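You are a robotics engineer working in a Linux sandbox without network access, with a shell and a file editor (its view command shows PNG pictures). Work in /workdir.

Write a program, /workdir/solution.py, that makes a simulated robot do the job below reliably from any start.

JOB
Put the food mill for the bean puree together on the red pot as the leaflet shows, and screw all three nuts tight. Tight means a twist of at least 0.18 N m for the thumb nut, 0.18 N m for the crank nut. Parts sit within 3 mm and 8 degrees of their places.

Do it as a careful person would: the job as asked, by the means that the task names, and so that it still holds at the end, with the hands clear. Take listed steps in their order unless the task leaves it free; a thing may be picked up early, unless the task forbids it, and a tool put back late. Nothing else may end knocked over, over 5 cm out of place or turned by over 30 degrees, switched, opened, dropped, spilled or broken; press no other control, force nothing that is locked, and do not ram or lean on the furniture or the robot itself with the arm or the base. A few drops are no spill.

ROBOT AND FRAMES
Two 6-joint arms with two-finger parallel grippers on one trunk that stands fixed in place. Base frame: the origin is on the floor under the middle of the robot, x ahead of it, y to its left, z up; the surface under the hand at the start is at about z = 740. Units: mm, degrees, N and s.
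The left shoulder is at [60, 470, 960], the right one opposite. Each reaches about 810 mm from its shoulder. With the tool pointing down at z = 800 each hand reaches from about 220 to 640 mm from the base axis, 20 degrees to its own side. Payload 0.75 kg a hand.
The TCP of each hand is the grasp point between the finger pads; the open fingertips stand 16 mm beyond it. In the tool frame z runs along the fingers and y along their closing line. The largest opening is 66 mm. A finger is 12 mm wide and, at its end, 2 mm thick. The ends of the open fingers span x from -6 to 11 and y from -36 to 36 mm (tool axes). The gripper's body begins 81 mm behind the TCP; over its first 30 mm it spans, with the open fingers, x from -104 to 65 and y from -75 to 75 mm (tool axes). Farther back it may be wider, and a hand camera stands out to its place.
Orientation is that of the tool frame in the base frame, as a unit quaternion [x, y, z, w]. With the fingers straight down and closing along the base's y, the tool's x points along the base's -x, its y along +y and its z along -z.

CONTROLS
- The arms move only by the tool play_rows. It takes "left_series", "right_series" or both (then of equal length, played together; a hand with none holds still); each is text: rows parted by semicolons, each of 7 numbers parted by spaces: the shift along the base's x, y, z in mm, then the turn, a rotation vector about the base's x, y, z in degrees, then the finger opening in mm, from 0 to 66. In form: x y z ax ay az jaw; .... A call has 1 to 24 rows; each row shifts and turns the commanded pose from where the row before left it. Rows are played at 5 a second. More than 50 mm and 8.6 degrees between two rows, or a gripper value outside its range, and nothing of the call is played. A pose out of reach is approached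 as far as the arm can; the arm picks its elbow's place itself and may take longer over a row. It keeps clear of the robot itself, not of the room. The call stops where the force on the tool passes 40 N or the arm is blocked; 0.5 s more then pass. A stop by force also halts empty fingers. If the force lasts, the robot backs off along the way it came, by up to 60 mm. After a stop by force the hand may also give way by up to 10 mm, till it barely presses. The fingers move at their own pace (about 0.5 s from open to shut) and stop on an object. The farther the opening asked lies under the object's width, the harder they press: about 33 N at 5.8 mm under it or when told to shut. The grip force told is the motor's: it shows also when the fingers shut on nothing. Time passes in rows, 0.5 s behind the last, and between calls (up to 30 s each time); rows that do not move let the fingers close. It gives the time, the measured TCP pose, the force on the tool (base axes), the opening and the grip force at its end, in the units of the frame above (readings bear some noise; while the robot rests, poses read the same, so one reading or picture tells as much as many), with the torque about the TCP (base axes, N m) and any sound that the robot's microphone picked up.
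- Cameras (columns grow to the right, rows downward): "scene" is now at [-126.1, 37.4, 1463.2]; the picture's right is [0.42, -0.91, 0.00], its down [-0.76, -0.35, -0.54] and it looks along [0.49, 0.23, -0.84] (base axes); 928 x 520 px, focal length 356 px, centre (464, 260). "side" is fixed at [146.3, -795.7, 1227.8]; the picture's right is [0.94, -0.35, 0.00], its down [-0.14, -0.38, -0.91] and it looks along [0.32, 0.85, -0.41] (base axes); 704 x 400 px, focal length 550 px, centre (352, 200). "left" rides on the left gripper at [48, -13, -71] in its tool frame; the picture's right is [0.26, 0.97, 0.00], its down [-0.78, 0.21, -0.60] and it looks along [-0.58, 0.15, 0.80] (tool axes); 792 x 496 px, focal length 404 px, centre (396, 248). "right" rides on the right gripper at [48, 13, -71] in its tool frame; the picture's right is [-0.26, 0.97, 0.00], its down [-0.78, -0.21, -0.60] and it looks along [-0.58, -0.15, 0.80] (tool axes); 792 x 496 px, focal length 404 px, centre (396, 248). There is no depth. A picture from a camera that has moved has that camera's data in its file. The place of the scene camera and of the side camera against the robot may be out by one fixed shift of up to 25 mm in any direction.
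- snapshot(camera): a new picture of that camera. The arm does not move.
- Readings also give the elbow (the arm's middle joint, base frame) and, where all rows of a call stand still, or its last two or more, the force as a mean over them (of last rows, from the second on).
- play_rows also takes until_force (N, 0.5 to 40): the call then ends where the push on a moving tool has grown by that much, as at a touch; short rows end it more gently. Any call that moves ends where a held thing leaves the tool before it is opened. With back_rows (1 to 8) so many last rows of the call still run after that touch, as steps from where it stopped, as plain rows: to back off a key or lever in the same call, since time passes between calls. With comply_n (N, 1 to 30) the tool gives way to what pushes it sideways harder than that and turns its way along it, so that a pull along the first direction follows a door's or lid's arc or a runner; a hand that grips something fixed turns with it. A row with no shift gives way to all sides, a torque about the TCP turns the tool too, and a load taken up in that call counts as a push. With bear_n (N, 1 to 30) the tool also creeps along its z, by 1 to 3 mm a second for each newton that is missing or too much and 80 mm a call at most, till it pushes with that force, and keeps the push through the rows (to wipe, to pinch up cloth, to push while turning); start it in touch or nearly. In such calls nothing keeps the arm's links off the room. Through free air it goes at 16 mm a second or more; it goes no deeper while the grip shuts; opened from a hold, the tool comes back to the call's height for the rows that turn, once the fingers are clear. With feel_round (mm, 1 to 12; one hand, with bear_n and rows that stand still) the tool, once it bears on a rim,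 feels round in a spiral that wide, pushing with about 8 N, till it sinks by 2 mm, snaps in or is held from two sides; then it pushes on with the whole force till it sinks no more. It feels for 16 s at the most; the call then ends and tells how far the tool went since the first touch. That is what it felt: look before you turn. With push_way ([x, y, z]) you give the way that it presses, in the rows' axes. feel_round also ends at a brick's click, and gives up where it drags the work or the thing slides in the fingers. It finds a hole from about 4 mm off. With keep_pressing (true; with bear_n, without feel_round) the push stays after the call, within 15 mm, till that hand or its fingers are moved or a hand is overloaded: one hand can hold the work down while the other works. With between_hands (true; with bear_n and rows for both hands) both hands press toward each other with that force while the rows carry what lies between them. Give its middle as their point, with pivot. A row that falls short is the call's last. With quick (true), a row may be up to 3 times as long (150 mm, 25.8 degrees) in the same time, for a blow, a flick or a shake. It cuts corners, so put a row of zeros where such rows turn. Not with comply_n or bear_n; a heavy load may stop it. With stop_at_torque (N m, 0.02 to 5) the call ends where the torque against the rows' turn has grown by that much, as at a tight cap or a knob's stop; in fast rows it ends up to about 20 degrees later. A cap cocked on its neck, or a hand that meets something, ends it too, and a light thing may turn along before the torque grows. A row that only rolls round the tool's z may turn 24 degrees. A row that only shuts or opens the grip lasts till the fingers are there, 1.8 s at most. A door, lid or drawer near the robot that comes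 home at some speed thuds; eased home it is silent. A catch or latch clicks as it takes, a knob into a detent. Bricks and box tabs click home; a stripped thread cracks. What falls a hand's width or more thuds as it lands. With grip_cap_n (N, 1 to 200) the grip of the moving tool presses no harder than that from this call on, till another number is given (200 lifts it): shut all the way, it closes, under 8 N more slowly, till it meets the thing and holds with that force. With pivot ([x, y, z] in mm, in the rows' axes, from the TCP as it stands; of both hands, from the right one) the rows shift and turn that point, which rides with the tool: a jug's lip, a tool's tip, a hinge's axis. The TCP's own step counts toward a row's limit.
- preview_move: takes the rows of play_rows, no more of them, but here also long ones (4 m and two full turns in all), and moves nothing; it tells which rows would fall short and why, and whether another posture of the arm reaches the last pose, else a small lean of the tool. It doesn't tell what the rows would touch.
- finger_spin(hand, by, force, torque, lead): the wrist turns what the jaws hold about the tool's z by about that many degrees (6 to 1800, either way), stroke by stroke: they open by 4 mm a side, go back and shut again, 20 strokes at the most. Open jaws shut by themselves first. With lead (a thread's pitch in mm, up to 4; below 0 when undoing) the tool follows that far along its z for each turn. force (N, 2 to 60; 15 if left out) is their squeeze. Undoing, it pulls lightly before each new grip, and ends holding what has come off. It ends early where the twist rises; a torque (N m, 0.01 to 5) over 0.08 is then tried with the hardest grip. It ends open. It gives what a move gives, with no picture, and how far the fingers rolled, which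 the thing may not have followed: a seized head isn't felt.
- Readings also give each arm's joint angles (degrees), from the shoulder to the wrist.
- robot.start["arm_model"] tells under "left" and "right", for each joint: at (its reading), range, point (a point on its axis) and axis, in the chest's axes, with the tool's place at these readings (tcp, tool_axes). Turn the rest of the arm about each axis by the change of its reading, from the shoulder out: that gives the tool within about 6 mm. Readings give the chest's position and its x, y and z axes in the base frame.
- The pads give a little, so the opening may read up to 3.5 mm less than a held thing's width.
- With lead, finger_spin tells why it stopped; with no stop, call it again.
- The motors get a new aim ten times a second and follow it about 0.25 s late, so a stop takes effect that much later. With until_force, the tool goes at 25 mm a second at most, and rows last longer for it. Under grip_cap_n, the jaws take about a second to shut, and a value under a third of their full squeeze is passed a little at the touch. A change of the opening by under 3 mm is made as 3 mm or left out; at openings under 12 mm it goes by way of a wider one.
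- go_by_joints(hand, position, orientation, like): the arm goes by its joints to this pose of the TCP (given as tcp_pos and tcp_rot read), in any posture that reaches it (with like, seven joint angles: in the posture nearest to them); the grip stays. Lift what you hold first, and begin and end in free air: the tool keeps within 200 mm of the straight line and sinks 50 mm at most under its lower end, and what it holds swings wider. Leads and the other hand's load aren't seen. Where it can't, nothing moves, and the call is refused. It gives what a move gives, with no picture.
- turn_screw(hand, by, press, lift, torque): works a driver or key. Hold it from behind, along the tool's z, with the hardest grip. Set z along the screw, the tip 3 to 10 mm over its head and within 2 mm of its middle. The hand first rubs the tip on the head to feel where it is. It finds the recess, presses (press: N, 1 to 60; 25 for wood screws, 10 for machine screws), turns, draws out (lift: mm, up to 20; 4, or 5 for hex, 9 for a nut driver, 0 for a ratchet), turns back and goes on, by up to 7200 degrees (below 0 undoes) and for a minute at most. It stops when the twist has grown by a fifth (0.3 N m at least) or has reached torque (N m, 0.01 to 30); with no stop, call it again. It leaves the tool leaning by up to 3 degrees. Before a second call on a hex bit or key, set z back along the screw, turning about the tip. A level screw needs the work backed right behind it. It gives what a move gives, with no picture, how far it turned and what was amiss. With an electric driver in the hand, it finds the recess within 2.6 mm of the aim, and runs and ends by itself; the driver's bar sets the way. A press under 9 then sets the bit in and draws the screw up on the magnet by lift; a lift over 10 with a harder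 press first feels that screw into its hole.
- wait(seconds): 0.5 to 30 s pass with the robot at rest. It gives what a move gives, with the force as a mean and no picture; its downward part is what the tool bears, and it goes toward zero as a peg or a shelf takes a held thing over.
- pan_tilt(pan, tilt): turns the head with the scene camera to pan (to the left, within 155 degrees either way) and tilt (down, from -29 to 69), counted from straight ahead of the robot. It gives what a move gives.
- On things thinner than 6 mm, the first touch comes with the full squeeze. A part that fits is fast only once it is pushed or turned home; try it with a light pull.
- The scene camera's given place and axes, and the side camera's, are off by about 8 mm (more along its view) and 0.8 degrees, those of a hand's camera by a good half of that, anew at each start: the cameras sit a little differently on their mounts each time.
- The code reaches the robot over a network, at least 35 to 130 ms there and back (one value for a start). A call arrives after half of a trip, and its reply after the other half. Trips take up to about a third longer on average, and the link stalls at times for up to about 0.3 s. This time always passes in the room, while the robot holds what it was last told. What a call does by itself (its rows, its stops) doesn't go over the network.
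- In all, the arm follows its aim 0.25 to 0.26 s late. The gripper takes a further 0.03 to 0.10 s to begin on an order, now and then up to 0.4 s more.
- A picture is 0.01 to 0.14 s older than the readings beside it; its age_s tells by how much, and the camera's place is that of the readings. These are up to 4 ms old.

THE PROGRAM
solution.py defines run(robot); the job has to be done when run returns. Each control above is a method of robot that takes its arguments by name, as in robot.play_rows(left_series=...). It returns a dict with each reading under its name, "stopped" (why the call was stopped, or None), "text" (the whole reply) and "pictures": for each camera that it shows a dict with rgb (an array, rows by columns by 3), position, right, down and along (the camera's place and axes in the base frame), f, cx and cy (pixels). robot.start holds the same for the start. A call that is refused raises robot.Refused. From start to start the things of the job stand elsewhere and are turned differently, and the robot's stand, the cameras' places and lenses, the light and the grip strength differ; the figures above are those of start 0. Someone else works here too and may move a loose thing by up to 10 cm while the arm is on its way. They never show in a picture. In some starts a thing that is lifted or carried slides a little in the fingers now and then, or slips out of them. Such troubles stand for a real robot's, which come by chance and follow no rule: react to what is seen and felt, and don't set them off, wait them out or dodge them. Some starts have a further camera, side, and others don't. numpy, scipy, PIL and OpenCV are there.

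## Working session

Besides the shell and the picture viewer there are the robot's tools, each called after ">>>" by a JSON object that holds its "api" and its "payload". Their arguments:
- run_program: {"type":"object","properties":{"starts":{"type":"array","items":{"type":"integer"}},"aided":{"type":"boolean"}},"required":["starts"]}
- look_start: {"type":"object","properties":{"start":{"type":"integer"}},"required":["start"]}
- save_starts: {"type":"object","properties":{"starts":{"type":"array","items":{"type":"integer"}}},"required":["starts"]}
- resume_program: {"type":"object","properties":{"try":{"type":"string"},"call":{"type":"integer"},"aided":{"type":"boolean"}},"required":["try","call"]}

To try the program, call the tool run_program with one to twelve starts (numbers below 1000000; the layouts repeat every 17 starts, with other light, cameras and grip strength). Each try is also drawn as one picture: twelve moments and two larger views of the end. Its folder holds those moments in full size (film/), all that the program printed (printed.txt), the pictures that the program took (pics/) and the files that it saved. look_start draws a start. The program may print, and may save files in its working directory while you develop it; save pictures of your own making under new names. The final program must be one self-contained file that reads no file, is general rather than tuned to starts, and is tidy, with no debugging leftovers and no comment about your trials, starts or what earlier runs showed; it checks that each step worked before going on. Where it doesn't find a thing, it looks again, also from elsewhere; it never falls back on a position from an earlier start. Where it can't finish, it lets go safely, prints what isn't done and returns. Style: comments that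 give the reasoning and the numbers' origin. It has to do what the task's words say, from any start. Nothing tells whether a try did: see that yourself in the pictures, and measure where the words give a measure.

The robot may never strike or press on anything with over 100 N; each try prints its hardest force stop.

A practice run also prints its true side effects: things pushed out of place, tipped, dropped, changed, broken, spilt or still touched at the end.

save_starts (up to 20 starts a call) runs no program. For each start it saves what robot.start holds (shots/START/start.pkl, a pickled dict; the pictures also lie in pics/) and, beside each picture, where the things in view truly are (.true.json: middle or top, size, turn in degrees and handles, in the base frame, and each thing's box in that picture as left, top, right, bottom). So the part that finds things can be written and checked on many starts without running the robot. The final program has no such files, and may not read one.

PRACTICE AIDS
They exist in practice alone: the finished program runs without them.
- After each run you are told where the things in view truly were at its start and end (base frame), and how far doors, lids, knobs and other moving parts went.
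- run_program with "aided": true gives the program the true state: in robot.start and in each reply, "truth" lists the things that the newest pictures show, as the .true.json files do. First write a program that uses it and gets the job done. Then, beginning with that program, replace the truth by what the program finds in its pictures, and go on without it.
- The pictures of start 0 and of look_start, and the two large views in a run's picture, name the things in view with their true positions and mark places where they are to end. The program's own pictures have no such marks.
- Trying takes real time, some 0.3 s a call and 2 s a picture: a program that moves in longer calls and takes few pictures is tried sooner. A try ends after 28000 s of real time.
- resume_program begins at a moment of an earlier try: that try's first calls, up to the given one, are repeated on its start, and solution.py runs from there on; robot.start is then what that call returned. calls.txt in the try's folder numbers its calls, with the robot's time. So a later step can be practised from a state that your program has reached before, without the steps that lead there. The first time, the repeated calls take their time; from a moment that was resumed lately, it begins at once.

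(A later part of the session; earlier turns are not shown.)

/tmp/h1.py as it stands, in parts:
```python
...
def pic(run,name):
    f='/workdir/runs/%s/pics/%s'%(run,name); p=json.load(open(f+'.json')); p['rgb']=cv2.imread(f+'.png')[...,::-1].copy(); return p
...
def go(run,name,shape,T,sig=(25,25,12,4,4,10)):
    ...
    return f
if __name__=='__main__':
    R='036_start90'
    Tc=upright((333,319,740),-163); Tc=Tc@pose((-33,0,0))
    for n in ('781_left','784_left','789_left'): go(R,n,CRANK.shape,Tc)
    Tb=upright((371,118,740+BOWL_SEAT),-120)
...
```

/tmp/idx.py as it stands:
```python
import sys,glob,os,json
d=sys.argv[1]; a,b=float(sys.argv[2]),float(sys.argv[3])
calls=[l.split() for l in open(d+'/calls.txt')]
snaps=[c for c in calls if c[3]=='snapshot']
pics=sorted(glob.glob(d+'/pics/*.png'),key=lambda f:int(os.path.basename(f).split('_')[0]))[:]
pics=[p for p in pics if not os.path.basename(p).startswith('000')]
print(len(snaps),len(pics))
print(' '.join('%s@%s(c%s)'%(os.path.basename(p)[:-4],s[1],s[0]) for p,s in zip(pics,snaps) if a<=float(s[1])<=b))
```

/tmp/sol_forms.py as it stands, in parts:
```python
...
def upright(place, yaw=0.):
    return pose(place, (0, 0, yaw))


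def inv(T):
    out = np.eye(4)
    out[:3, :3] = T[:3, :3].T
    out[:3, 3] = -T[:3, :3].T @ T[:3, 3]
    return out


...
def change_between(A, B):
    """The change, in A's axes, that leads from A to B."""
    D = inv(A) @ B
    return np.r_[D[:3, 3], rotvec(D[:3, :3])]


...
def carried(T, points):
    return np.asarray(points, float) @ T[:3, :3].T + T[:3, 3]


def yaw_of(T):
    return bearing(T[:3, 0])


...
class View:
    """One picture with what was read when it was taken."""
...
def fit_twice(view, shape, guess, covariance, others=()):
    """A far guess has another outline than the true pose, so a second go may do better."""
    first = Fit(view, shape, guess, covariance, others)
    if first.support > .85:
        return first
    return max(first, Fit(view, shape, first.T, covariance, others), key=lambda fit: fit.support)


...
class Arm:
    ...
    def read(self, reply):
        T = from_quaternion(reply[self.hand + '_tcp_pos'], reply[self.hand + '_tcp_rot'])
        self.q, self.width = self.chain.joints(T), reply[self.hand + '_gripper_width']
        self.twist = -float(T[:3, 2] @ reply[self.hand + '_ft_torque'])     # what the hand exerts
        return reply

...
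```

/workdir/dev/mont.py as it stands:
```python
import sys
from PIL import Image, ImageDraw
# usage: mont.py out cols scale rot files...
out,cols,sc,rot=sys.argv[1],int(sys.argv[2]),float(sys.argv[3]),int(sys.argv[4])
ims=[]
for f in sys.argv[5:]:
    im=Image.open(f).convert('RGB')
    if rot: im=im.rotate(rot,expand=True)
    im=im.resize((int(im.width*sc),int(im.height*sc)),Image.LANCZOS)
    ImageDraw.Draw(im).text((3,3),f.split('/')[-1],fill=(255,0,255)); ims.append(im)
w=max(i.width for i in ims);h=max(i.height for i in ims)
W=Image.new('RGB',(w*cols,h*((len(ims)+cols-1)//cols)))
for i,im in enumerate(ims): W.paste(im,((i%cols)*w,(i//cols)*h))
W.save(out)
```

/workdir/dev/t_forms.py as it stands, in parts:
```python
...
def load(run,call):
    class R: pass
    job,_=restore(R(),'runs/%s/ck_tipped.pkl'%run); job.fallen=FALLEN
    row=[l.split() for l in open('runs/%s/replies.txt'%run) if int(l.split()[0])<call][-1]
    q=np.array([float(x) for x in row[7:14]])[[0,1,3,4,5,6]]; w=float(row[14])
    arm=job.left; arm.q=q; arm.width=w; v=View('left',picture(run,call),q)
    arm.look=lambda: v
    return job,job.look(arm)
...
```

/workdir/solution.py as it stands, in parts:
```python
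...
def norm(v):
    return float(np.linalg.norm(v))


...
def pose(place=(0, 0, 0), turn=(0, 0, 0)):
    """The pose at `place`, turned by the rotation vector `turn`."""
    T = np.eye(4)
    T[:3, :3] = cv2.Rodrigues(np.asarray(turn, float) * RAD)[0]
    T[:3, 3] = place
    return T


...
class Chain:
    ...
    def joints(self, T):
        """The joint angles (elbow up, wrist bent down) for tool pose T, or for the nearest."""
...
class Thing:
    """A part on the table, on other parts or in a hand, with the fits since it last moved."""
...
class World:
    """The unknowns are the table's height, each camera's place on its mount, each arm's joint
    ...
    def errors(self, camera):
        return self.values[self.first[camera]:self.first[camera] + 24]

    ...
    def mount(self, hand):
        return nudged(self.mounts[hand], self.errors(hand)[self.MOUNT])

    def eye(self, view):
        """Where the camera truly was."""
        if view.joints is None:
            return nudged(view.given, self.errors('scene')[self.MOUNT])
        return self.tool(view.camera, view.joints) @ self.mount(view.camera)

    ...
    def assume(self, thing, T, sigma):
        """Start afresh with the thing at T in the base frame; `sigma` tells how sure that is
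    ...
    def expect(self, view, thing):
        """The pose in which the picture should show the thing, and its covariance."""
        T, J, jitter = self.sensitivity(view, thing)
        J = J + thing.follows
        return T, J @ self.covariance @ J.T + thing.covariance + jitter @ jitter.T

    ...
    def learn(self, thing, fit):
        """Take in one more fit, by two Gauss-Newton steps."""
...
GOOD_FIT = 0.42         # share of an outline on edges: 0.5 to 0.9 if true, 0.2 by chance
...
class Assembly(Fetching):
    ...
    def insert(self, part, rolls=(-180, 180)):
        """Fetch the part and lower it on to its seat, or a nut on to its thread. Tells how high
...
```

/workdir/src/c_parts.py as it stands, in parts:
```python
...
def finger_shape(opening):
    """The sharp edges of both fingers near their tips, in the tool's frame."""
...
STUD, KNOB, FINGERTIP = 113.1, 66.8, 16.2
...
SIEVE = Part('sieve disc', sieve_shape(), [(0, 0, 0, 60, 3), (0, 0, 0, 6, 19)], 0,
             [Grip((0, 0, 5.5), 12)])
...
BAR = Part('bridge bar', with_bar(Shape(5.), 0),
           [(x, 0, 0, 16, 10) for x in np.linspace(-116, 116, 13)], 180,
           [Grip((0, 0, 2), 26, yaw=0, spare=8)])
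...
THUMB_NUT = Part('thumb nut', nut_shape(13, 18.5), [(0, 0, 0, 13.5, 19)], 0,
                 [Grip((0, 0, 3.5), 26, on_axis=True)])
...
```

View /tmp/m1.png

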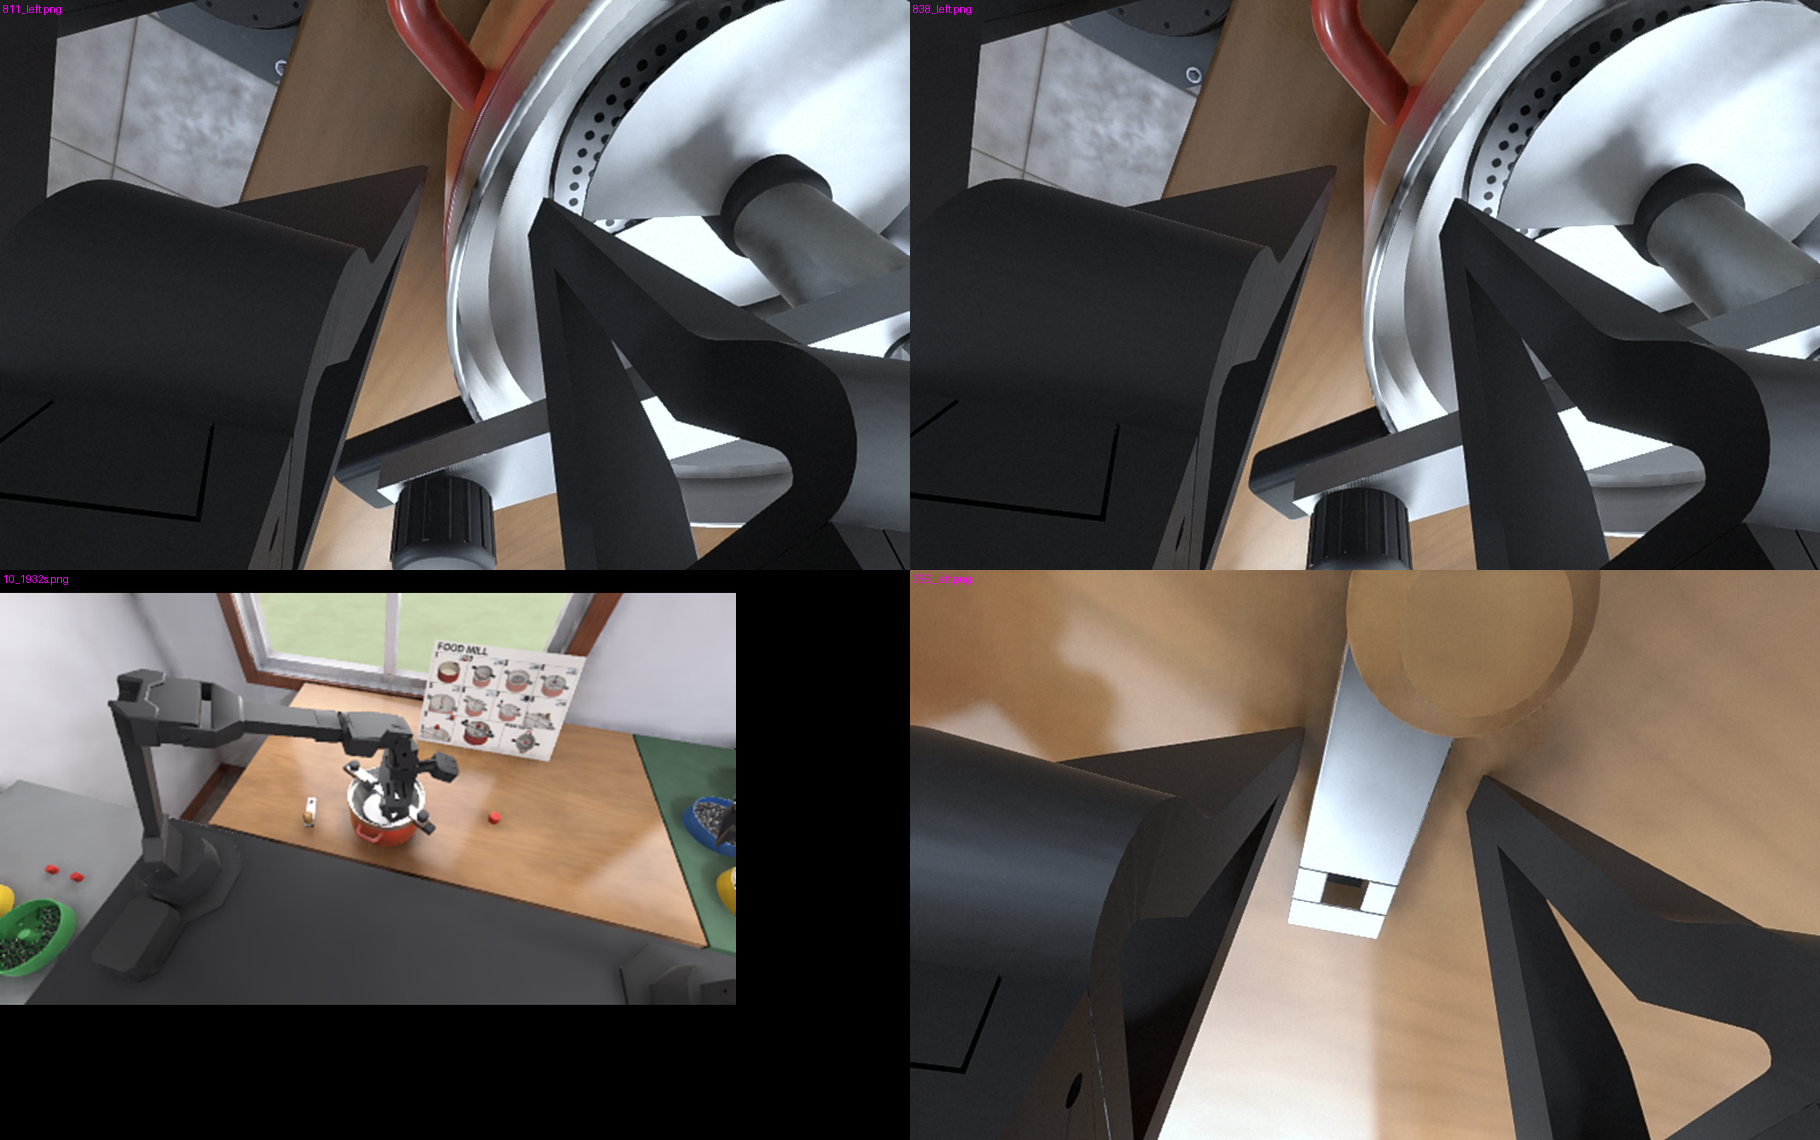

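```bash
cd /workdir && python /tmp/idx.py runs/036_start90 0 330; cd runs/036_start90/pics; python ../../../dev/mont.py /tmp/m1.png 6 0.4 0 $(ls *_left.png | sort -n | sed -n 2,31p)
```

```text
245 245
005_scene@10.1(c4) 008_left@29.7(c6) 011_left@63.4(c8) 015_left@69.6(c11) 020_left@75.3(c15) 027_left@84.2(c21) 031_left@90.2(c24) 039_scene@101.4(c30) 042_left@106.8(c32) 046_left@115.9(c35) 050_left@120.2(c38) 062_scene@141.6(c48) 064_left@146.1(c50) 067_left@152.6(c52) 070_left@157.6(c55) 074_left@161.9(c58) 078_left@167.5(c62) 082_left@173.9(c65) 089_scene@186.8(c71) 091_left@191.2(c73) 093_scene@196.4(c75) 095_left@201.4(c77) 098_left@206.6(c80) 102_left@211.0(c83) 106_left@217.3(c87) 110_left@223.5(c90) 112_left@226.5(c92) 114_left@229.6(c94) 121_left@239.0(c100) 126_left@247.0(c105) 130_scene@253.6(c108) 132_right@258.4(c110) 135_right@265.1(c113) 140_right@271.0(c117) 144_right@276.8(c121) 148_right@283.3(c124) 154_scene@295.3(c130) 157_left@306.1(c133) 162_left@316.3(c137) 166_left@322.8(c141)
```

View /tmp/m1.png

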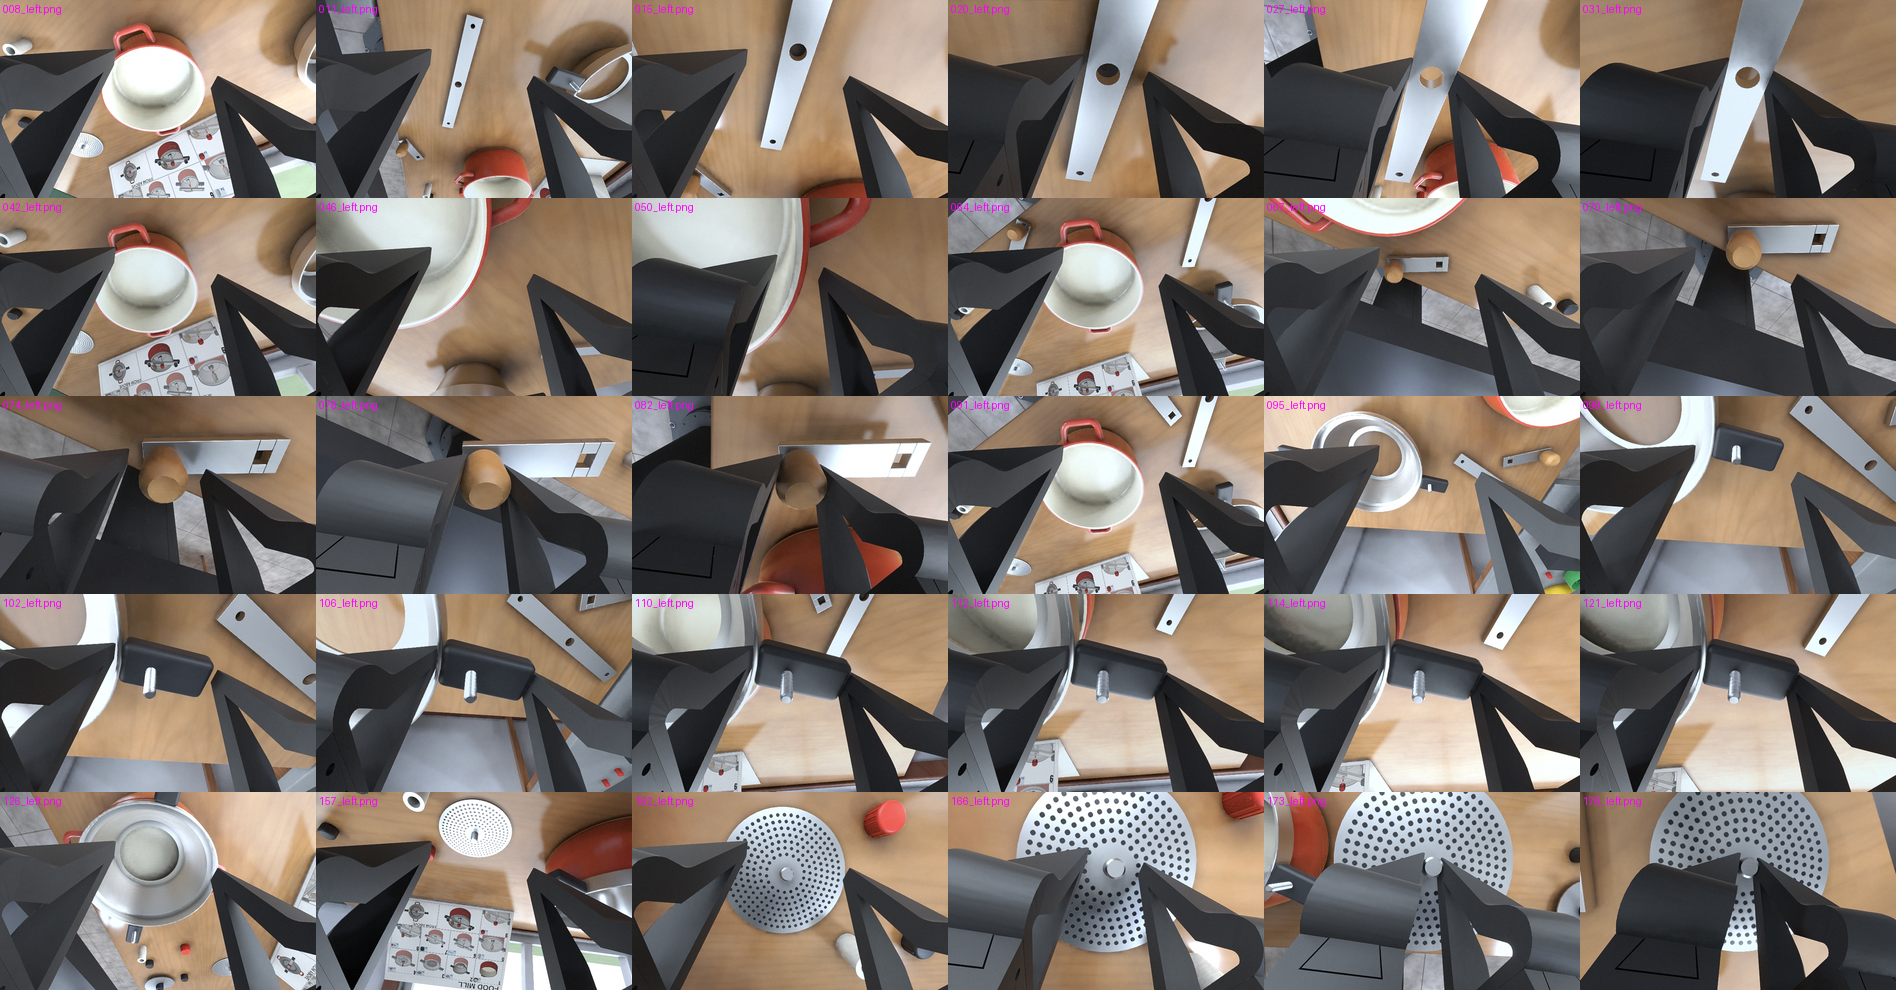

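```bash
cd /workdir && cat > /tmp/h2.py <<'E'
exec(open('/tmp/h1.py').read().split("if __name__")[0])
R='036_start90'
for n in ('008_left','095_left','644_left','781_left'):
    v=View('left',pic(R,n))
    f=fit_twice(v,finger_shape(66.),inv(M),np.diag(np.array([4,4,6,1,1,1.])**2))
    print(n,'fingers',f.support,change_between(M,inv(f.T)), 'tip seen', carried(f.T,np.array([3,0,FINGERTIP])), carried(inv(M),np.array([3,0,FINGERTIP])))
def near(name,part,gz,yaws=(0,)):
    v=View('left',pic(R,name)); tool=v.given@inv(M)
    for y in yaws:
        T=upright(np.r_[carried(tool,np.array([1.5,0,16]))[:2],733],yaw_of(tool)+y)
        go(R,name,part.shape,T,(8,8,10,3,3,8))
near('020_left',BAR,0)
near('166_left',SIEVE,0)
near('650_left',THUMB_NUT,0)
near('484_left',THUMB_NUT,0)
E
python /tmp/h2.py; grep -h "gripped crank " runs/02[67]_*/notes.txt runs/03[0-4]_*/notes.txt | grep -v nut | cut -c1-80 | head -50 | awk '{printf "%s | ", $0} END {print ""}'
```

```text
008_left fingers 0.9748988721523811 [-4.7  3.8 -5.6 -0.1  0.4 -0.3] tip seen [  5.7 -18.1 102.7] [  1.6 -14.1  97.2]
095_left fingers 0.9621940112712261 [-4.3  4.2 -5.9 -0.   0.2 -0.3] tip seen [  5.7 -18.2 103. ] [  1.6 -14.1  97.2]
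644_left fingers 0.9899262081419324 [-4.5  4.  -5.8 -0.1  0.3 -0.3] tip seen [  5.7 -18.1 103. ] [  1.6 -14.1  97.2]
781_left fingers 0.9828094625679166 [-4.4  4.  -5.7 -0.1  0.2 -0.3] tip seen [  5.7 -18.1 102.8] [  1.6 -14.1  97.2]
020_left support 0.97 n 100 tip in part [-1.  -0.7  9.1] tool read [375.3 279.6 757.6] part as read [374.8 283.  732.2] yaw 88.4 lean [-0.1  1.8  0. ]
166_left support 0.63 n 88 tip in part [-0.   3.1 11.9] tool read [373.5 -88.8 758.7] part as read [382.8 -93.7 733.8] yaw -4.1 lean [-2.8  1.5  0. ]
650_left support 0.86 n 77 tip in part [1.  1.6 8. ] tool read [576.9 376.6 757.2] part as read [575.3 377.8 732.9] yaw 165.8 lean [ 3.7 -0.6  0. ]
484_left support 0.83 n 77 tip in part [1.4 1.2 8.7] tool read [565.2 333.6 757.8] part as read [563.8 334.9 732.8] yaw 154.5 lean [ 1.5 -2.2  0. ]
[51 187s] gripped crank 23.7 [0.33 0.   1.78] | [708 1450s] gripped crank 22.9 [-0.23 -0.   -1.66] | [932 1830s] gripped crank 24.4 [-0.53 -0.    0.44] | [529 1055s] gripped crank 23.0 [ 0.72  0.   -1.31] | [768 1480s] gripped crank 24.7 [-0.11  0.    0.28] | [16 60s] gripped crank 24.4 [-0.93 -0.   -1.22] | [678 1389s] gripped crank 23.2 [-0.79  0.    0.79] | [544 1058s] gripped crank 23.5 [-0.35 -0.   -0.7 ] | [786 1495s] gripped crank 24.7 [-0.36 -0.   -0.04] | [609 1262s] gripped crank 24.0 [1.31 0.   0.69] | [630 1304s] gripped crank 23.2 [-0.3  -0.   -0.56] | [891 1734s] gripped crank 24.5 [-0.18 -0.    1.35] | [71 193s] gripped crank 23.9 [1.18 0.   1.36] | [550 1138s] gripped crank 23.3 [ 0.83  0.   -0.68] | [586 1197s] gripped crank 24.8 [-0.13 -0.   -1.03] | [826 1612s] gripped crank 24.6 [-0.39  0.    0.22] | [540 1083s] gripped crank 23.4 [-0.74  0.   -0.08] | [592 1306s] gripped crank 24.1 [ 0.85 -0.   -0.69] | [613 1348s] gripped crank 23.5 [-0.25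 -0.    0.79] | [865 1747s] gripped crank 24.8 [0.15 0.   0.54] | [567 1139s] gripped crank 23.2 [-0.36  0.    0.66] | [590 1182s] gripped crank 23.2 [-1.25  0.   -5.87] | [615 1228s] gripped crank 23.2 [-0.99  0.   -0.66] | [856 1636s] gripped crank 24.6 [ 0.14 -0.    0.18] | [615 1304s] gripped crank 24.0 [1.33 0.   0.46] | [640 1351s] gripped crank 23.8 [-0.85 -0.    1.23] | [664 1396s] gripped crank 23.2 [0.39 0.   1.89] | [915 1836s] gripped crank 24.6 [1.14 0.   0.1 ] | [64 174s] gripped crank 24.1 [-0.11  0.    0.17] | [629 1268s] gripped crank 23.4 [-0.35 -0.   -0.11] | [41 158s] gripped crank 24.4 [ 0.65 -0.   -2.36] | [618 1243s] gripped crank 23.2 [ 0.75  0.   -0.57] | [861 1684s] gripped crank 24.8 [-0.52  0.    0.92] | [521 1045s] gripped crank 23.2 [-0.39 -0.   -0.62] | [768 1496s] gripped crank 24.6 [-0.46 -0.    0.71] | [66 182s] gripped crank 24.0 [-0.14 -0.   -0.05] | [745 1515s] gripped crank 23.2 [-0.84  0.    0.41] | [1016 1998s] gripped crank 24.3 [-0.32 -0.    2.37] | [643 1265s] gripped crank 23.7 [ 1.02 -0.    0.84] | [893 1676s] gripped crank 24.8 [-0.06  0.   -0.81] | [565 1189s] gripped crank 23.6 [-0.98 -0.    3.03] | [586 1231s] gripped crank 23.6 [-1.11  0.    1.44] | [810 1609s] gripped crank 24.7 [-0.03 -0.    0.29] | [539 1065s] gripped crank 24.9 [-1.35 -0.   -1.23] | [564 1113s] gripped crank 23.1 [ 0.78 -0.   -0.03] | [804 1564s] gripped crank 24.6 [ 0.1  -0.    0.37] | [545 1106s] gripped crank 23.9 [1.71 0.   0.56] | [568 1151s] gripped crank 23.2 [-0.49  0.   -2.73] | [816 1570s] gripped crank 24.5 [ 0.18 -0.    1.34] | [585 1163s] gripped crank 24.4 [-0.04  0.    1.07] | 
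```

>>> {"api": "save_starts", "payload": {"starts": [90,83,86,87,89,85]}}

```text
shots/90: start.pkl, pics/000_scene.true.json, pics/000_right.true.json, pics/000_left.true.json, pics/000_side.true.json
shots/83: start.pkl, pics/000_scene.true.json, pics/000_right.true.json, pics/000_left.true.json, pics/000_side.true.json
shots/86: start.pkl, pics/000_scene.true.json, pics/000_right.true.json, pics/000_left.true.json, pics/000_side.true.json
shots/87: start.pkl, pics/000_scene.true.json, pics/000_right.true.json, pics/000_left.true.json, pics/000_side.true.json
shots/89: start.pkl, pics/000_scene.true.json, pics/000_right.true.json, pics/000_left.true.json, pics/000_side.true.json
shots/85: start.pkl, pics/000_scene.true.json, pics/000_right.true.json, pics/000_left.true.json, pics/000_side.true.json
```

```bash
cd /workdir && cat > /tmp/h3.py <<'E'
import sys,json,cv2,numpy as np,pickle,glob,os
sys.path.insert(0,'/workdir')
from solution import *
np.set_printoptions(precision=1,suppress=True,linewidth=160)
def pic(f):
    p=json.load(open(f[:-4]+'.json')); p['rgb']=cv2.imread(f)[...,::-1].copy(); return p
for s,run in ((90,'036'),(83,'035'),(86,'036'),(87,'036'),(89,'036'),(85,'036')):
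    st=pickle.load(open('/workdir/shots/%d/start.pkl'%s,'rb'))
    W=World(st); M=W.mounts['left']; print(s,'mount',M[:3,3],'f',st['pictures']['left']['f'],'width',st['left_gripper_width'])
    fingers=W.assume(Thing(None,'left'),np.eye(4),[.1]*6)
    files=sorted(glob.glob('/workdir/runs/%s_start%d/pics/*_left.png'%(run,s)),key=lambda f:int(os.path.basename(f).split('_')[0]))[1:4]
    for f in files[:3]:
        p=pic(f); v=View('left',p); v.joints=W.chains['left'].joints(v.given@inv(M))
        fit=fit_twice(v,finger_shape(66.1),*W.expect(v,fingers))
        if fit.support>GOOD_FIT: W.learn(fingers,fit)
        print('  ',os.path.basename(f),'%.2f'%fit.support,W.errors('left')[:6],np.sqrt(np.diag(W.covariance)[1:7]),'tip shift',carried(inv(W.mount('left')),np.array([3,0,FINGERTIP]))@M[:3,:3].T+M[:3,3]-(3,0,FINGERTIP))
E
python /tmp/h3.py
```

```text
90 mount [ 48.7 -12.8 -70. ] f 403.6 width 66.1
   008_left.png 0.86 [-1.4  2.9  1.4  0.  -0.6  0.3] [0.4 0.3 0.2 0.2 0.2 0.1] tip shift [3.7 1.5 0.6]
   011_left.png 0.81 [-1.3  3.   1.4  0.  -0.7  0.3] [0.3 0.3 0.2 0.2 0.2 0.1] tip shift [3.7 1.5 0.6]
   015_left.png 0.85 [-1.3  3.   1.3  0.  -0.7  0.3] [0.3 0.3 0.1 0.1 0.2 0.1] tip shift [3.7 1.5 0.7]
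83 mount [ 47.8 -13.5 -70.2] f 403.6 width 66.1
   008_left.png 0.97 [-1.4 -3.4 -1.9 -0.   0.2  0.1] [0.4 0.3 0.2 0.2 0.2 0.1] tip shift [-3.5  2.  -0.5]
   012_left.png 0.94 [-1.2 -3.4 -2.  -0.   0.1  0.1] [0.3 0.3 0.2 0.2 0.2 0.1] tip shift [-3.5  2.  -0.4]
   016_left.png 0.01 [-1.2 -3.4 -2.  -0.   0.1  0.1] [0.3 0.3 0.2 0.2 0.2 0.1] tip shift [-3.5  2.  -0.4]
86 mount [ 48.5 -11.9 -70. ] f 403.6 width 66.0
   008_left.png 0.96 [ 0.4 -0.1 -0.9 -0.6 -0.3 -0.1] [0.4 0.3 0.2 0.2 0.2 0.1] tip shift [ 0.3 -0.   1.1]
   011_left.png 0.97 [ 0.5 -0.1 -0.9 -0.6 -0.3 -0.1] [0.3 0.3 0.1 0.2 0.2 0.1] tip shift [ 0.3 -0.   1.1]
   015_left.png 0.98 [ 0.5 -0.1 -0.9 -0.6 -0.3 -0.1] [0.3 0.2 0.1 0.1 0.1 0.1] tip shift [ 0.3 -0.   1.1]
87 mount [ 47.8 -12.8 -70. ] f 403.6 width 66.1
   009_left.png 0.95 [-0.4  0.3 -5.2 -0.   0.4  0.1] [0.4 0.4 0.2 0.2 0.2 0.1] tip shift [-2.7  0.4  4.4]
   012_left.png 0.83 [-0.3  0.3 -5.2 -0.1  0.4  0.1] [0.3 0.3 0.2 0.2 0.2 0.1] tip shift [-2.7  0.4  4.5]
   016_left.png 0.98 [-0.4  0.3 -5.2 -0.1  0.4  0.1] [0.3 0.3 0.1 0.2 0.2 0.1] tip shift [-2.7  0.4  4.5]
89 mount [ 47.7 -12.2 -70.1] f 403.6 width 66.1
   008_left.png 0.96 [-2.9  0.7 -7.4 -0.3 -0.  -0.4] [0.4 0.4 0.2 0.2 0.2 0.1] tip shift [-2.5  3.8  6.6]
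   011_left.png 0.96 [-2.7  0.7 -7.5 -0.3 -0.1 -0.4] [0.3 0.3 0.2 0.2 0.2 0.1] tip shift [-2.5  3.8  6.7]
   015_left.png 0.98 [-2.7  0.7 -7.5 -0.4 -0.2 -0.4] [0.3 0.3 0.1 0.1 0.1 0.1] tip shift [-2.5  3.8  6.7]
85 mount [ 46.9 -12.6 -70. ] f 403.6 width 66.0
   009_left.png 0.97 [-0.7 -2.2  0.9  0.1  0.5  0.1] [0.3 0.3 0.2 0.2 0.2 0.1] tip shift [-1.4  0.3 -2.2]
   013_left.png 0.98 [-0.7 -2.1  0.9  0.2  0.5  0.1] [0.3 0.3 0.1 0.2 0.2 0.1] tip shift [-1.4  0.3 -2.1]
   017_left.png 0.03 [-0.7 -2.1  0.9  0.2  0.5  0.1] [0.3 0.3 0.1 0.2 0.2 0.1] tip shift [-1.4  0.3 -2.1]
```

```bash
cd /workdir && cat > /tmp/h4.py <<'E'
import sys,json,cv2,numpy as np,pickle,glob,os,time
sys.path.insert(0,'/workdir')
from solution import *
np.set_printoptions(precision=1,suppress=True,linewidth=160)
def pic(f):
    p=json.load(open(f[:-4]+'.json')); p['rgb']=cv2.imread(f)[...,::-1].copy(); return p
st=pickle.load(open('/workdir/shots/5/start.pkl','rb'))
part=int(sys.argv[1])
runs=sorted(glob.glob('runs/02[67]_*')+glob.glob('runs/03[056]_*'))[part::2]
TIP=np.array([3,0,FINGERTIP])
for run in runs:
  for hand in ('left','right'):
    files=sorted(glob.glob(run+'/pics/*_%s.png'%hand),key=lambda f:int(os.path.basename(f).split('_')[0]))[1:2]
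    for f in files:
        W=World(st); M=W.mounts[hand]; fingers=W.assume(Thing(None,hand),np.eye(4),[.1]*6)
        v=View(hand,pic(f)); v.joints=W.chains[hand].joints(v.given@inv(M))
        T,C=W.expect(v,fingers); sh=finger_shape(66.05)
        base=fit_twice(v,sh,T,C)
        fits=[fit_twice(v,sh,T@pose((x,y,z)),C) for z in (-8,-4,0,4,8) for x in (-3,3) for y in (-3,3)]
        best=max(fits+[base],key=lambda f:f.support)
        tip=lambda f: carried(M@f.T,TIP)-TIP
        d=tip(base)-tip(best)
        print(run[5:],hand,'base %.2f best %.2f'%(base.support,best.support),tip(best),'diff',d,'hits',sum(norm(tip(f)-tip(best))<1 for f in fits),'<<<<<<' if norm(d)>1.2 else '',flush=True)
E
(python /tmp/h4.py 0 > /tmp/h4a.txt & python /tmp/h4.py 1 > /tmp/h4b.txt; wait); cat /tmp/h4a.txt /tmp/h4b.txt | sort | cut -c1-120
```

```text
026_start35 left base 0.98 best 0.98 [ 0.3 -1.1 -2.9] diff [-0. -0.  0.] hits 20 
026_start35 right base 0.81 best 0.81 [ 1.9 -1.4  2.7] diff [-0. -0.  0.] hits 20 
026_start37 left base 0.94 best 0.95 [ 4.  -2.7  0.9] diff [ 0.  0. -0.] hits 18 
026_start37 right base 0.98 best 0.98 [-2.4 -0.2  9.8] diff [-0.  0.  0.] hits 20 
026_start38 left base 0.94 best 0.94 [ 7.6  0.4 -6. ] diff [-0.   0.   0.1] hits 20 
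026_start38 right base 0.96 best 0.96 [-7.8  4.9  3.5] diff [ 0. -0. -0.] hits 20 
026_start40 left base 0.97 best 0.97 [-4.9 -3.2  0.7] diff [-0. -0.  0.] hits 20 
026_start40 right base 0.97 best 0.97 [ 4.  -0.8 -5.6] diff [-0. -0.  0.] hits 20 
026_start41 left base 0.98 best 0.98 [-4.5  1.8  8.2] diff [-0. -0.  0.] hits 18 
026_start41 right base 0.97 best 0.97 [ 4.6 -0.1  4.4] diff [-0.  0.  0.] hits 18 
026_start45 left base 0.95 best 0.95 [ 7.   1.7 -3.4] diff [-0.  0.  0.] hits 19 
026_start45 right base 0.99 best 0.99 [-2.3  2.2  0.3] diff [-0.  0.  0.] hits 20 
026_start47 left base 0.95 best 0.96 [ 4.7 -0.6 -3.2] diff [-0. -0.  0.] hits 20 
026_start47 right base 0.99 best 0.99 [-1.  -3.1  3.5] diff [ 0.  0. -0.] hits 20 
026_start48 left base 0.95 best 0.95 [ 5.1 -4.7 -9. ] diff [ 0.  0. -0.] hits 20 
026_start48 right base 0.98 best 0.98 [ 1.3  3.1 -2.5] diff [ 0. -0. -0.] hits 20 
027_start50 left base 0.98 best 0.98 [-2.  -3.3 -2.6] diff [0. 0. 0.] hits 20 
027_start50 right base 0.86 best 0.96 [  2.5 -10.    7.7] diff [ 1.6  2.8 -5.5] hits 6 <<<<<<
027_start51 left base 0.97 best 0.97 [-0.1 -0.9  3.6] diff [-0.  0.  0.] hits 20 
027_start51 right base 0.99 best 0.99 [ 0.7 -0.1 -1.3] diff [ 0. -0. -0.] hits 20 
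027_start52 left base 0.99 best 0.99 [1.2 4.1 1.1] diff [0. 0. 0.] hits 20 
027_start52 right base 0.98 best 0.98 [ 0.6  0.5 -2.7] diff [-0. -0.  0.] hits 20 
027_start53 left base 0.97 best 0.97 [ 1.7 -2.7 -6.3] diff [ 0.  0. -0.] hits 20 
027_start53 right base 0.96 best 0.97 [ 5.7  0.5 -1.4] diff [ 0.  0. -0.] hits 20 
027_start54 left base 0.96 best 0.97 [-2.8 -0.8 -6.6] diff [ 0. -0. -0.] hits 19 
027_start54 right base 0.97 best 0.97 [ 1.7 -1.4 -2.9] diff [-0.  0.  0.] hits 20 
027_start56 left base 0.96 best 0.96 [-1.3 -6.  -0.5] diff [-0.  0.  0.] hits 20 
027_start56 right base 0.97 best 0.98 [ 2.5  1.  -7.8] diff [-0. -0.  0.] hits 20 
027_start59 left base 0.94 best 0.94 [11.8 -3.8 -6.3] diff [ 0. -0. -0.] hits 20 
027_start59 right base 0.98 best 0.98 [-3.2  3.7  3.6] diff [ 0.  0. -0.] hits 20 
027_start60 left base 0.97 best 0.97 [ 0.8 -8.9 -2.5] diff [-0.  0.  0.] hits 20 
027_start60 right base 0.97 best 0.98 [ 0.5 -3.3 -1. ] diff [ 0.  0. -0.] hits 20 
027_start61 left base 0.98 best 0.98 [ 3.   0.1 -0.8] diff [-0.  0.  0.] hits 20 
027_start61 right base 0.97 best 0.97 [ 9.6 -1.5 -4. ] diff [-0.  0.  0.] hits 20 
027_start63 left base 0.94 best 0.94 [1.2 1.9 6.1] diff [-0.  0.  0.] hits 20 
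027_start63 right base 0.96 best 0.96 [-6.  -1.5  8.7] diff [ 0.  0. -0.] hits 20 
027_start66 left base 0.93 best 0.93 [-0.1 -3.5 -3.8] diff [ 0. -0. -0.] hits 20 
027_start66 right base 0.98 best 0.98 [-0.8  0.2  2.7] diff [ 0. -0. -0.] hits 20 
027_start67 left base 0.98 best 0.98 [ 1.5 -2.8  2.8] diff [-0.  0.  0.] hits 19 
027_start67 right base 0.96 best 0.96 [-3.1 -3.   9.4] diff [-0. -0. -0.] hits 19 
030_start68 left base 0.95 best 0.96 [ 3.9 -1.   2.7] diff [ 0. -0. -0.] hits 20 
030_start68 right base 0.99 best 0.99 [ 3.7  4.4 -1.5] diff [ 0. -0. -0.] hits 19 
030_start69 left base 0.99 best 0.99 [-2.3 -3.8 -1.5] diff [ 0.  0. -0.] hits 20 
030_start69 right base 0.98 best 0.98 [ 6.  -2.5 -5.8] diff [-0.  0.  0.] hits 20 
030_start70 left base 0.94 best 0.94 [-5.5 -4.4  1.8] diff [-0.  0.  0.] hits 20 
030_start70 right base 0.93 best 0.93 [ 5.7 -0.4 -2. ] diff [ 0. -0.  0.] hits 20 
030_start71 left base 0.98 best 0.98 [ 4.4 -2.9 -4.5] diff [ 0. -0. -0.] hits 20 
030_start71 right base 0.97 best 0.97 [ 6.5 -0.8 -1.8] diff [ 0.  0. -0.] hits 20 
030_start72 left base 0.93 best 0.93 [-4.1 -5.9  0.8] diff [ 0.  0. -0.] hits 20 
030_start72 right base 0.94 best 0.94 [-1.9 -3.4 -1.4] diff [-0. -0.  0.] hits 20 
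030_start73 left base 0.97 best 0.97 [-5.4  1.3  7.8] diff [-0. -0.  0.] hits 20 
030_start73 right base 0.98 best 0.98 [ 9.8 -2.8 -5.6] diff [-0. -0.  0.] hits 18 
030_start74 left base 0.98 best 0.98 [-3.1 -2.7 10.7] diff [ 0. -0. -0.] hits 20 
030_start74 right base 0.99 best 0.99 [-1.8 -0.9  6.4] diff [-0.  0.  0.] hits 20 
030_start75 left base 0.97 best 0.97 [ 1.1 -4.  -0.9] diff [-0. -0.  0.] hits 20 
030_start75 right base 0.98 best 0.98 [-6.9 -0.4  8.5] diff [0. 0. 0.] hits 20 
030_start76 left base 0.95 best 0.96 [-0.7 -1.9 -0.9] diff [-0. -0.  0.] hits 20 
030_start76 right base 0.98 best 0.98 [ 1.9 -0.5  0.2] diff [-0.  0.  0.] hits 20 
030_start77 left base 0.97 best 0.97 [-1.2  1.9  1.1] diff [-0.  0.  0.] hits 20 
030_start77 right base 0.93 best 0.93 [-4.9 -1.8  0.2] diff [-0. -0.  0.] hits 20 
030_start78 left base 0.97 best 0.97 [-6.5  1.9 -2.1] diff [ 0. -0. -0.] hits 20 
030_start78 right base 0.98 best 0.98 [-2.7 -5.3  0.6] diff [ 0. -0. -0.] hits 20 
030_start79 left base 0.98 best 0.98 [2.8 0.7 1.4] diff [-0.  0.  0.] hits 20 
030_start79 right base 0.97 best 0.97 [4.3 0.2 1.9] diff [-0. -0.  0.] hits 20 
035_start80 left base 0.96 best 0.96 [ 4.7 -2.6 -3.4] diff [ 0. -0.  0.] hits 20 
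035_start80 right base 0.97 best 0.97 [ 9.5  0.4 -7.7] diff [ 0. -0.  0.] hits 20 
035_start81 left base 0.96 best 0.96 [-3.4 -1.   7.1] diff [-0. -0.  0.] hits 20 
035_start81 right base 0.96 best 0.96 [-0.1 -2.9 -2.5] diff [-0. -0.  0.] hits 20 
035_start82 left base 0.95 best 0.96 [ 0.5 -4.5 -4.7] diff [ 0. -0. -0.] hits 20 
035_start82 right base 0.98 best 0.98 [-2.7  2.2 -2.2] diff [-0.  0.  0.] hits 20 
035_start83 left base 0.96 best 0.97 [-3.6  1.7 -0.5] diff [ 0. -0.  0.] hits 20 
035_start83 right base 0.98 best 0.98 [0.1 1.4 5.6] diff [-0. -0. -0.] hits 19 
036_start84 left base 0.96 best 0.96 [10.6  1.7 -2.7] diff [-0.  0.  0.] hits 20 
036_start84 right base 0.98 best 0.98 [-2.6 -2.8  7.7] diff [-0. -0. -0.] hits 20 
036_start85 left base 0.97 best 0.97 [-0.7 -0.7 -2.5] diff [-0. -0.  0.] hits 20 
036_start85 right base 0.98 best 0.98 [ 2.4 -0.2 -0.1] diff [-0.  0.  0.] hits 20 
036_start86 left base 0.96 best 0.96 [-0.6 -1.7  0.8] diff [ 0. -0. -0.] hits 20 
036_start86 right base 0.99 best 0.99 [ 0.8  0.2 -1.9] diff [0. 0. 0.] hits 20 
036_start87 left base 0.95 best 0.96 [-2.7 -0.3  4.2] diff [-0. -0.  0.] hits 20 
036_start87 right base 0.95 best 0.95 [-0.4 -0.4 -0.3] diff [ 0. -0. -0.] hits 20 
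036_start88 left base 0.95 best 0.95 [-0.4  1.4  0.9] diff [ 0.  0. -0.] hits 20 
036_start88 right base 0.98 best 0.98 [-3.2 -1.4  7.4] diff [-0.   0.   0.1] hits 20 
036_start89 left base 0.96 best 0.96 [-2.3  2.5  6.5] diff [-0. -0.  0.] hits 20 
036_start89 right base 0.95 best 0.95 [  5.3   1.5 -10.1] diff [-0. -0.  0.] hits 20 
036_start90 left base 0.98 best 0.98 [0.9 4.  7. ] diff [ 0. -0. -0.] hits 12 
036_start90 right base 0.99 best 0.99 [ 2.3 -5.3  2.5] diff [-0. -0.  0.] hits 17 
036_start91 left base 0.97 best 0.97 [-2.8 -2.3  0.7] diff [ 0. -0. -0.] hits 20 
036_start91 right base 0.98 best 0.98 [-2.4  0.3  4.4] diff [ 0.  0. -0.] hits 20 
036_start92 left base 0.98 best 0.98 [-5.4  2.2  9.9] diff [-0.  0.  0.] hits 20 
036_start92 right base 0.95 best 0.95 [ 4.9  0.  -0.5] diff [-0. -0.  0.] hits 20 
036_start93 left base 0.95 best 0.95 [-5.7  3.1  4.4] diff [-0. -0.  0.] hits 20 
036_start93 right base 0.94 best 0.94 [ 5.4 -2.5 -0. ] diff [ 0. -0. -0.] hits 20 
036_start94 left base 0.96 best 0.96 [  4.3  -3.3 -12.6] diff [-0.  -0.   0.1] hits 20 
036_start94 right base 0.93 best 0.93 [-0.5 -1.8 -4.1] diff [-0.  0.  0.] hits 20 
036_start95 left base 0.95 best 0.95 [-0.3  0.3  2.8] diff [ 0. -0. -0.] hits 20 
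036_start95 right base 0.99 best 0.99 [ 4.   2.9 -7.8] diff [-0.  0.  0.] hits 20 
```

```bash
cd /workdir && grep -c "shaft" runs/02[67]_*/notes.txt runs/030_*/notes.txt | grep -v ":0" ; grep -h "TROUBLE" runs/02[67]_*/notes.txt runs/030_*/notes.txt | cut -d']' -f2 | cut -c1-90 | sort | uniq -c; for f in $(grep -l "shaft" runs/02[67]_*/notes.txt runs/030_*/notes.txt | head -8); do echo $f; grep -B7 -A4 " shaft" $f | grep -E "lined|pushed|inserted|shaft|placed|not seen" | cut -c1-130; done
```

```text
runs/026_start35/notes.txt:2
runs/026_start38/notes.txt:1
runs/026_start40/notes.txt:1
runs/026_start41/notes.txt:1
runs/026_start47/notes.txt:1
runs/027_start50/notes.txt:1
runs/027_start54/notes.txt:1
runs/027_start56/notes.txt:1
runs/027_start59/notes.txt:1
runs/027_start60/notes.txt:1
runs/027_start66/notes.txt:1
runs/030_start69/notes.txt:1
runs/030_start71/notes.txt:1
runs/030_start78/notes.txt:1
runs/030_start79/notes.txt:1
      1  TROUBLE the bridge bar is not seen in the fingers
      3  TROUBLE the bridge bar is not seen lying on its seat
      1  TROUBLE the crank is not seen by the right hand
      5  TROUBLE the crank nut does not go on to its seat
      1  TROUBLE the left arm was stopped: stopped in row 10 (left hand): the held thing left the 
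      1  TROUBLE the left arm was stopped: stopped in row 3 (left hand): the held thing left the t
      2  TROUBLE the left arm was stopped: stopped in row 7 (left hand): the held thing left the t
      2  TROUBLE the left arm was stopped: stopped in row 8 (left hand): the held thing left the t
      1  TROUBLE the right arm was stopped: stopped in row 10 (right hand): the held thing left th
      1  TROUBLE the right arm was stopped: stopped in row 11 (right hand): the held thing left th
      1  TROUBLE the right arm was stopped: stopped in row 7 (right hand): the held thing left the
      2  TROUBLE the right arm was stopped: stopped in row 9 (right hand): the held thing left the
runs/026_start35/notes.txt
[283 644s] lined up [-0.36 -0.1  26.48 -0.02  0.34  0.07]
[284 647s] pushed to 15 [ 1.34 -0.71 15.51  0.05  0.4   0.03]
[284 647s] pushed to 15 [ 1.34 -0.71 15.51  0.05  0.4   0.03]
[285 649s] pushed to 3 [ 1.84  1.25  9.89  0.38 -0.25 -0.24]
[286 653s] pushed to 3 [ 1.95  1.31  9.7   0.55 -0.24 -0.08]
[288 657s] inserted [ 1.25  1.5  10.03  0.98  0.5   0.  ]
[293 664s] shaft 4.4
[300 677s] placed bridge bar [-0.92  0.57  9.4 ] 4.5 0.69
[300 677s] TROUBLE the bridge bar is not seen lying on its seat
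[394 849s] lined up [-0.47 -1.06 24.9  -0.    0.17 -0.57]
[395 851s] pushed to 15 [ 1.58  1.22 13.92  0.15  0.14  0.2 ]
[395 851s] pushed to 15 [ 1.58  1.22 13.92  0.15  0.14  0.2 ]
[396 853s] pushed to 3 [ 1.72  2.34  9.84  0.63 -0.02  0.18]
[397 857s] pushed to 3 [ 2.09  2.29  9.5   0.56 -0.59  0.33]
[399 861s] inserted [1.34 2.37 9.4  0.84 0.06 0.05]
[406 871s] shaft 4.4
[413 884s] placed bridge bar [-0.02  1.26 -0.05] 0.07 1.12
runs/026_start38/notes.txt
[331 727s] lined up [ 0.34  1.82 23.69  0.49 -0.29 -0.03]
[332 729s] pushed to 15 [-0.64 -0.93 14.7  -0.31  0.05  0.31]
[332 729s] pushed to 15 [-0.64 -0.93 14.7  -0.31  0.05  0.31]
[333 732s] pushed to 3 [ 0.94  0.74 10.68  0.01 -0.44  0.15]
[334 736s] pushed to 3 [ 1.39  0.76 10.68  0.17 -0.28  0.15]
[336 740s] inserted [ 0.57  0.49 10.3   0.37 -1.    0.27]
[344 752s] shaft 4.6
[351 766s] placed bridge bar [0.37 0.41 9.98] 4.84 1.13
[351 766s] TROUBLE the bridge bar is not seen lying on its seat
runs/026_start40/notes.txt
[254 513s] lined up [-0.66 -0.2  22.93 -0.14 -0.05  0.13]
[255 516s] pushed to 15 [-0.32  0.8  15.25  0.14 -0.29  0.36]
[255 516s] pushed to 15 [-0.32  0.8  15.25  0.14 -0.29  0.36]
[256 518s] pushed to 3 [ 0.68  1.64 10.44  0.82 -0.43  0.07]
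[257 522s] pushed to 3 [ 0.18  3.11 10.45  0.86 -0.32  0.08]
[259 525s] inserted [ 0.16  3.43 10.54  1.14 -0.03  0.24]
[264 532s] shaft 4.8
[271 546s] placed bridge bar [ 0.85 -1.11 -0.04] 0.22 0.14
runs/026_start41/notes.txt
[293 642s] lined up [-0.13 -0.22 27.72  0.12  0.03 -0.08]
[294 645s] pushed to 15 [-0.   -0.74 15.02  0.21 -0.04  0.13]
[294 645s] pushed to 15 [-0.   -0.74 15.02  0.21 -0.04  0.13]
[295 647s] pushed to 3 [-0.74 -0.94  9.93 -0.1   0.29  0.19]
[296 651s] pushed to 3 [-0.75 -0.99  9.84 -0.27  0.3   0.03]
[298 655s] inserted [-1.24 -0.84 10.56 -0.09  1.14  0.25]
[306 667s] shaft 4.5
[314 685s] placed bridge bar [-1.03 -0.26 -0.11] 0.05 0.11
runs/026_start47/notes.txt
[249 521s] lined up [ 0.2  -0.45 26.75  0.1  -0.27  0.14]
[250 524s] pushed to 15 [ 0.19 -0.96 14.95  0.08 -0.15  0.11]
[250 524s] pushed to 15 [ 0.19 -0.96 14.95  0.08 -0.15  0.11]
[251 526s] pushed to 3 [ 0.13  0.05  9.91  0.64 -0.22  0.04]
[252 530s] pushed to 3 [ 0.68  1.38 10.58  0.73 -0.29  0.05]
[254 534s] inserted [ 0.94  1.22 10.63  0.82 -0.64  0.13]
[260 543s] shaft 4.5
[267 556s] placed bridge bar [0.17 1.07 0.54] 0.08 1.04
runs/027_start50/notes.txt
[282 537s] lined up [ 0.04 -0.33 27.22  0.04  0.76 -0.24]
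[283 540s] pushed to 15 [-0.46 -0.25 15.14 -0.32 -0.21  0.24]
[283 540s] pushed to 15 [-0.46 -0.25 15.14 -0.32 -0.21  0.24]
[284 542s] pushed to 3 [ 0.73  1.4  10.75  0.23 -0.94  0.43]
[285 546s] pushed to 3 [ 1.26  1.87 10.54  0.33 -0.54  0.19]
[287 550s] inserted [ 1.5   1.98 10.76  0.81 -3.14  0.92]
[292 557s] shaft 4.6
[299 570s] placed bridge bar [0.21 0.72 0.12] 0.05 1.02
runs/027_start54/notes.txt
[238 478s] lined up [-0.43 -0.19 26.2  -0.21 -0.37 -0.09]
[239 481s] pushed to 15 [-0.6  -0.26 15.65  0.04 -0.42 -0.11]
[239 481s] pushed to 15 [-0.6  -0.26 15.65  0.04 -0.42 -0.11]
[240 483s] pushed to 3 [-0.88 -1.4  10.39 -0.56 -0.31  0.26]
[241 487s] pushed to 3 [-1.12 -1.53 10.65 -0.53  0.38  0.1 ]
[243 491s] inserted [-0.78 -1.48  9.82 -0.38  0.81 -0.14]
[248 498s] shaft 4.6
[255 512s] placed bridge bar [-0.15  0.91 -0.35] 0.13 -0.12
runs/027_start56/notes.txt
[371 784s] lined up [ 0.19  0.5  26.47  0.   -0.4  -0.05]
[372 787s] pushed to 15 [-0.15  0.05 14.91 -0.09 -0.32 -0.01]
[372 787s] pushed to 15 [-0.15  0.05 14.91 -0.09 -0.32 -0.01]
[373 789s] pushed to 3 [-0.68 -1.21 10.02 -0.44 -0.22  0.12]
[374 793s] pushed to 3 [-1.36 -2.1  10.32 -0.82  0.44  0.01]
[376 797s] inserted [-1.49 -2.09 10.62 -0.86 -0.19  0.53]
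[381 804s] shaft 4.6
[388 818s] placed bridge bar [1.11 1.29 0.02] 0.19 1.29
```

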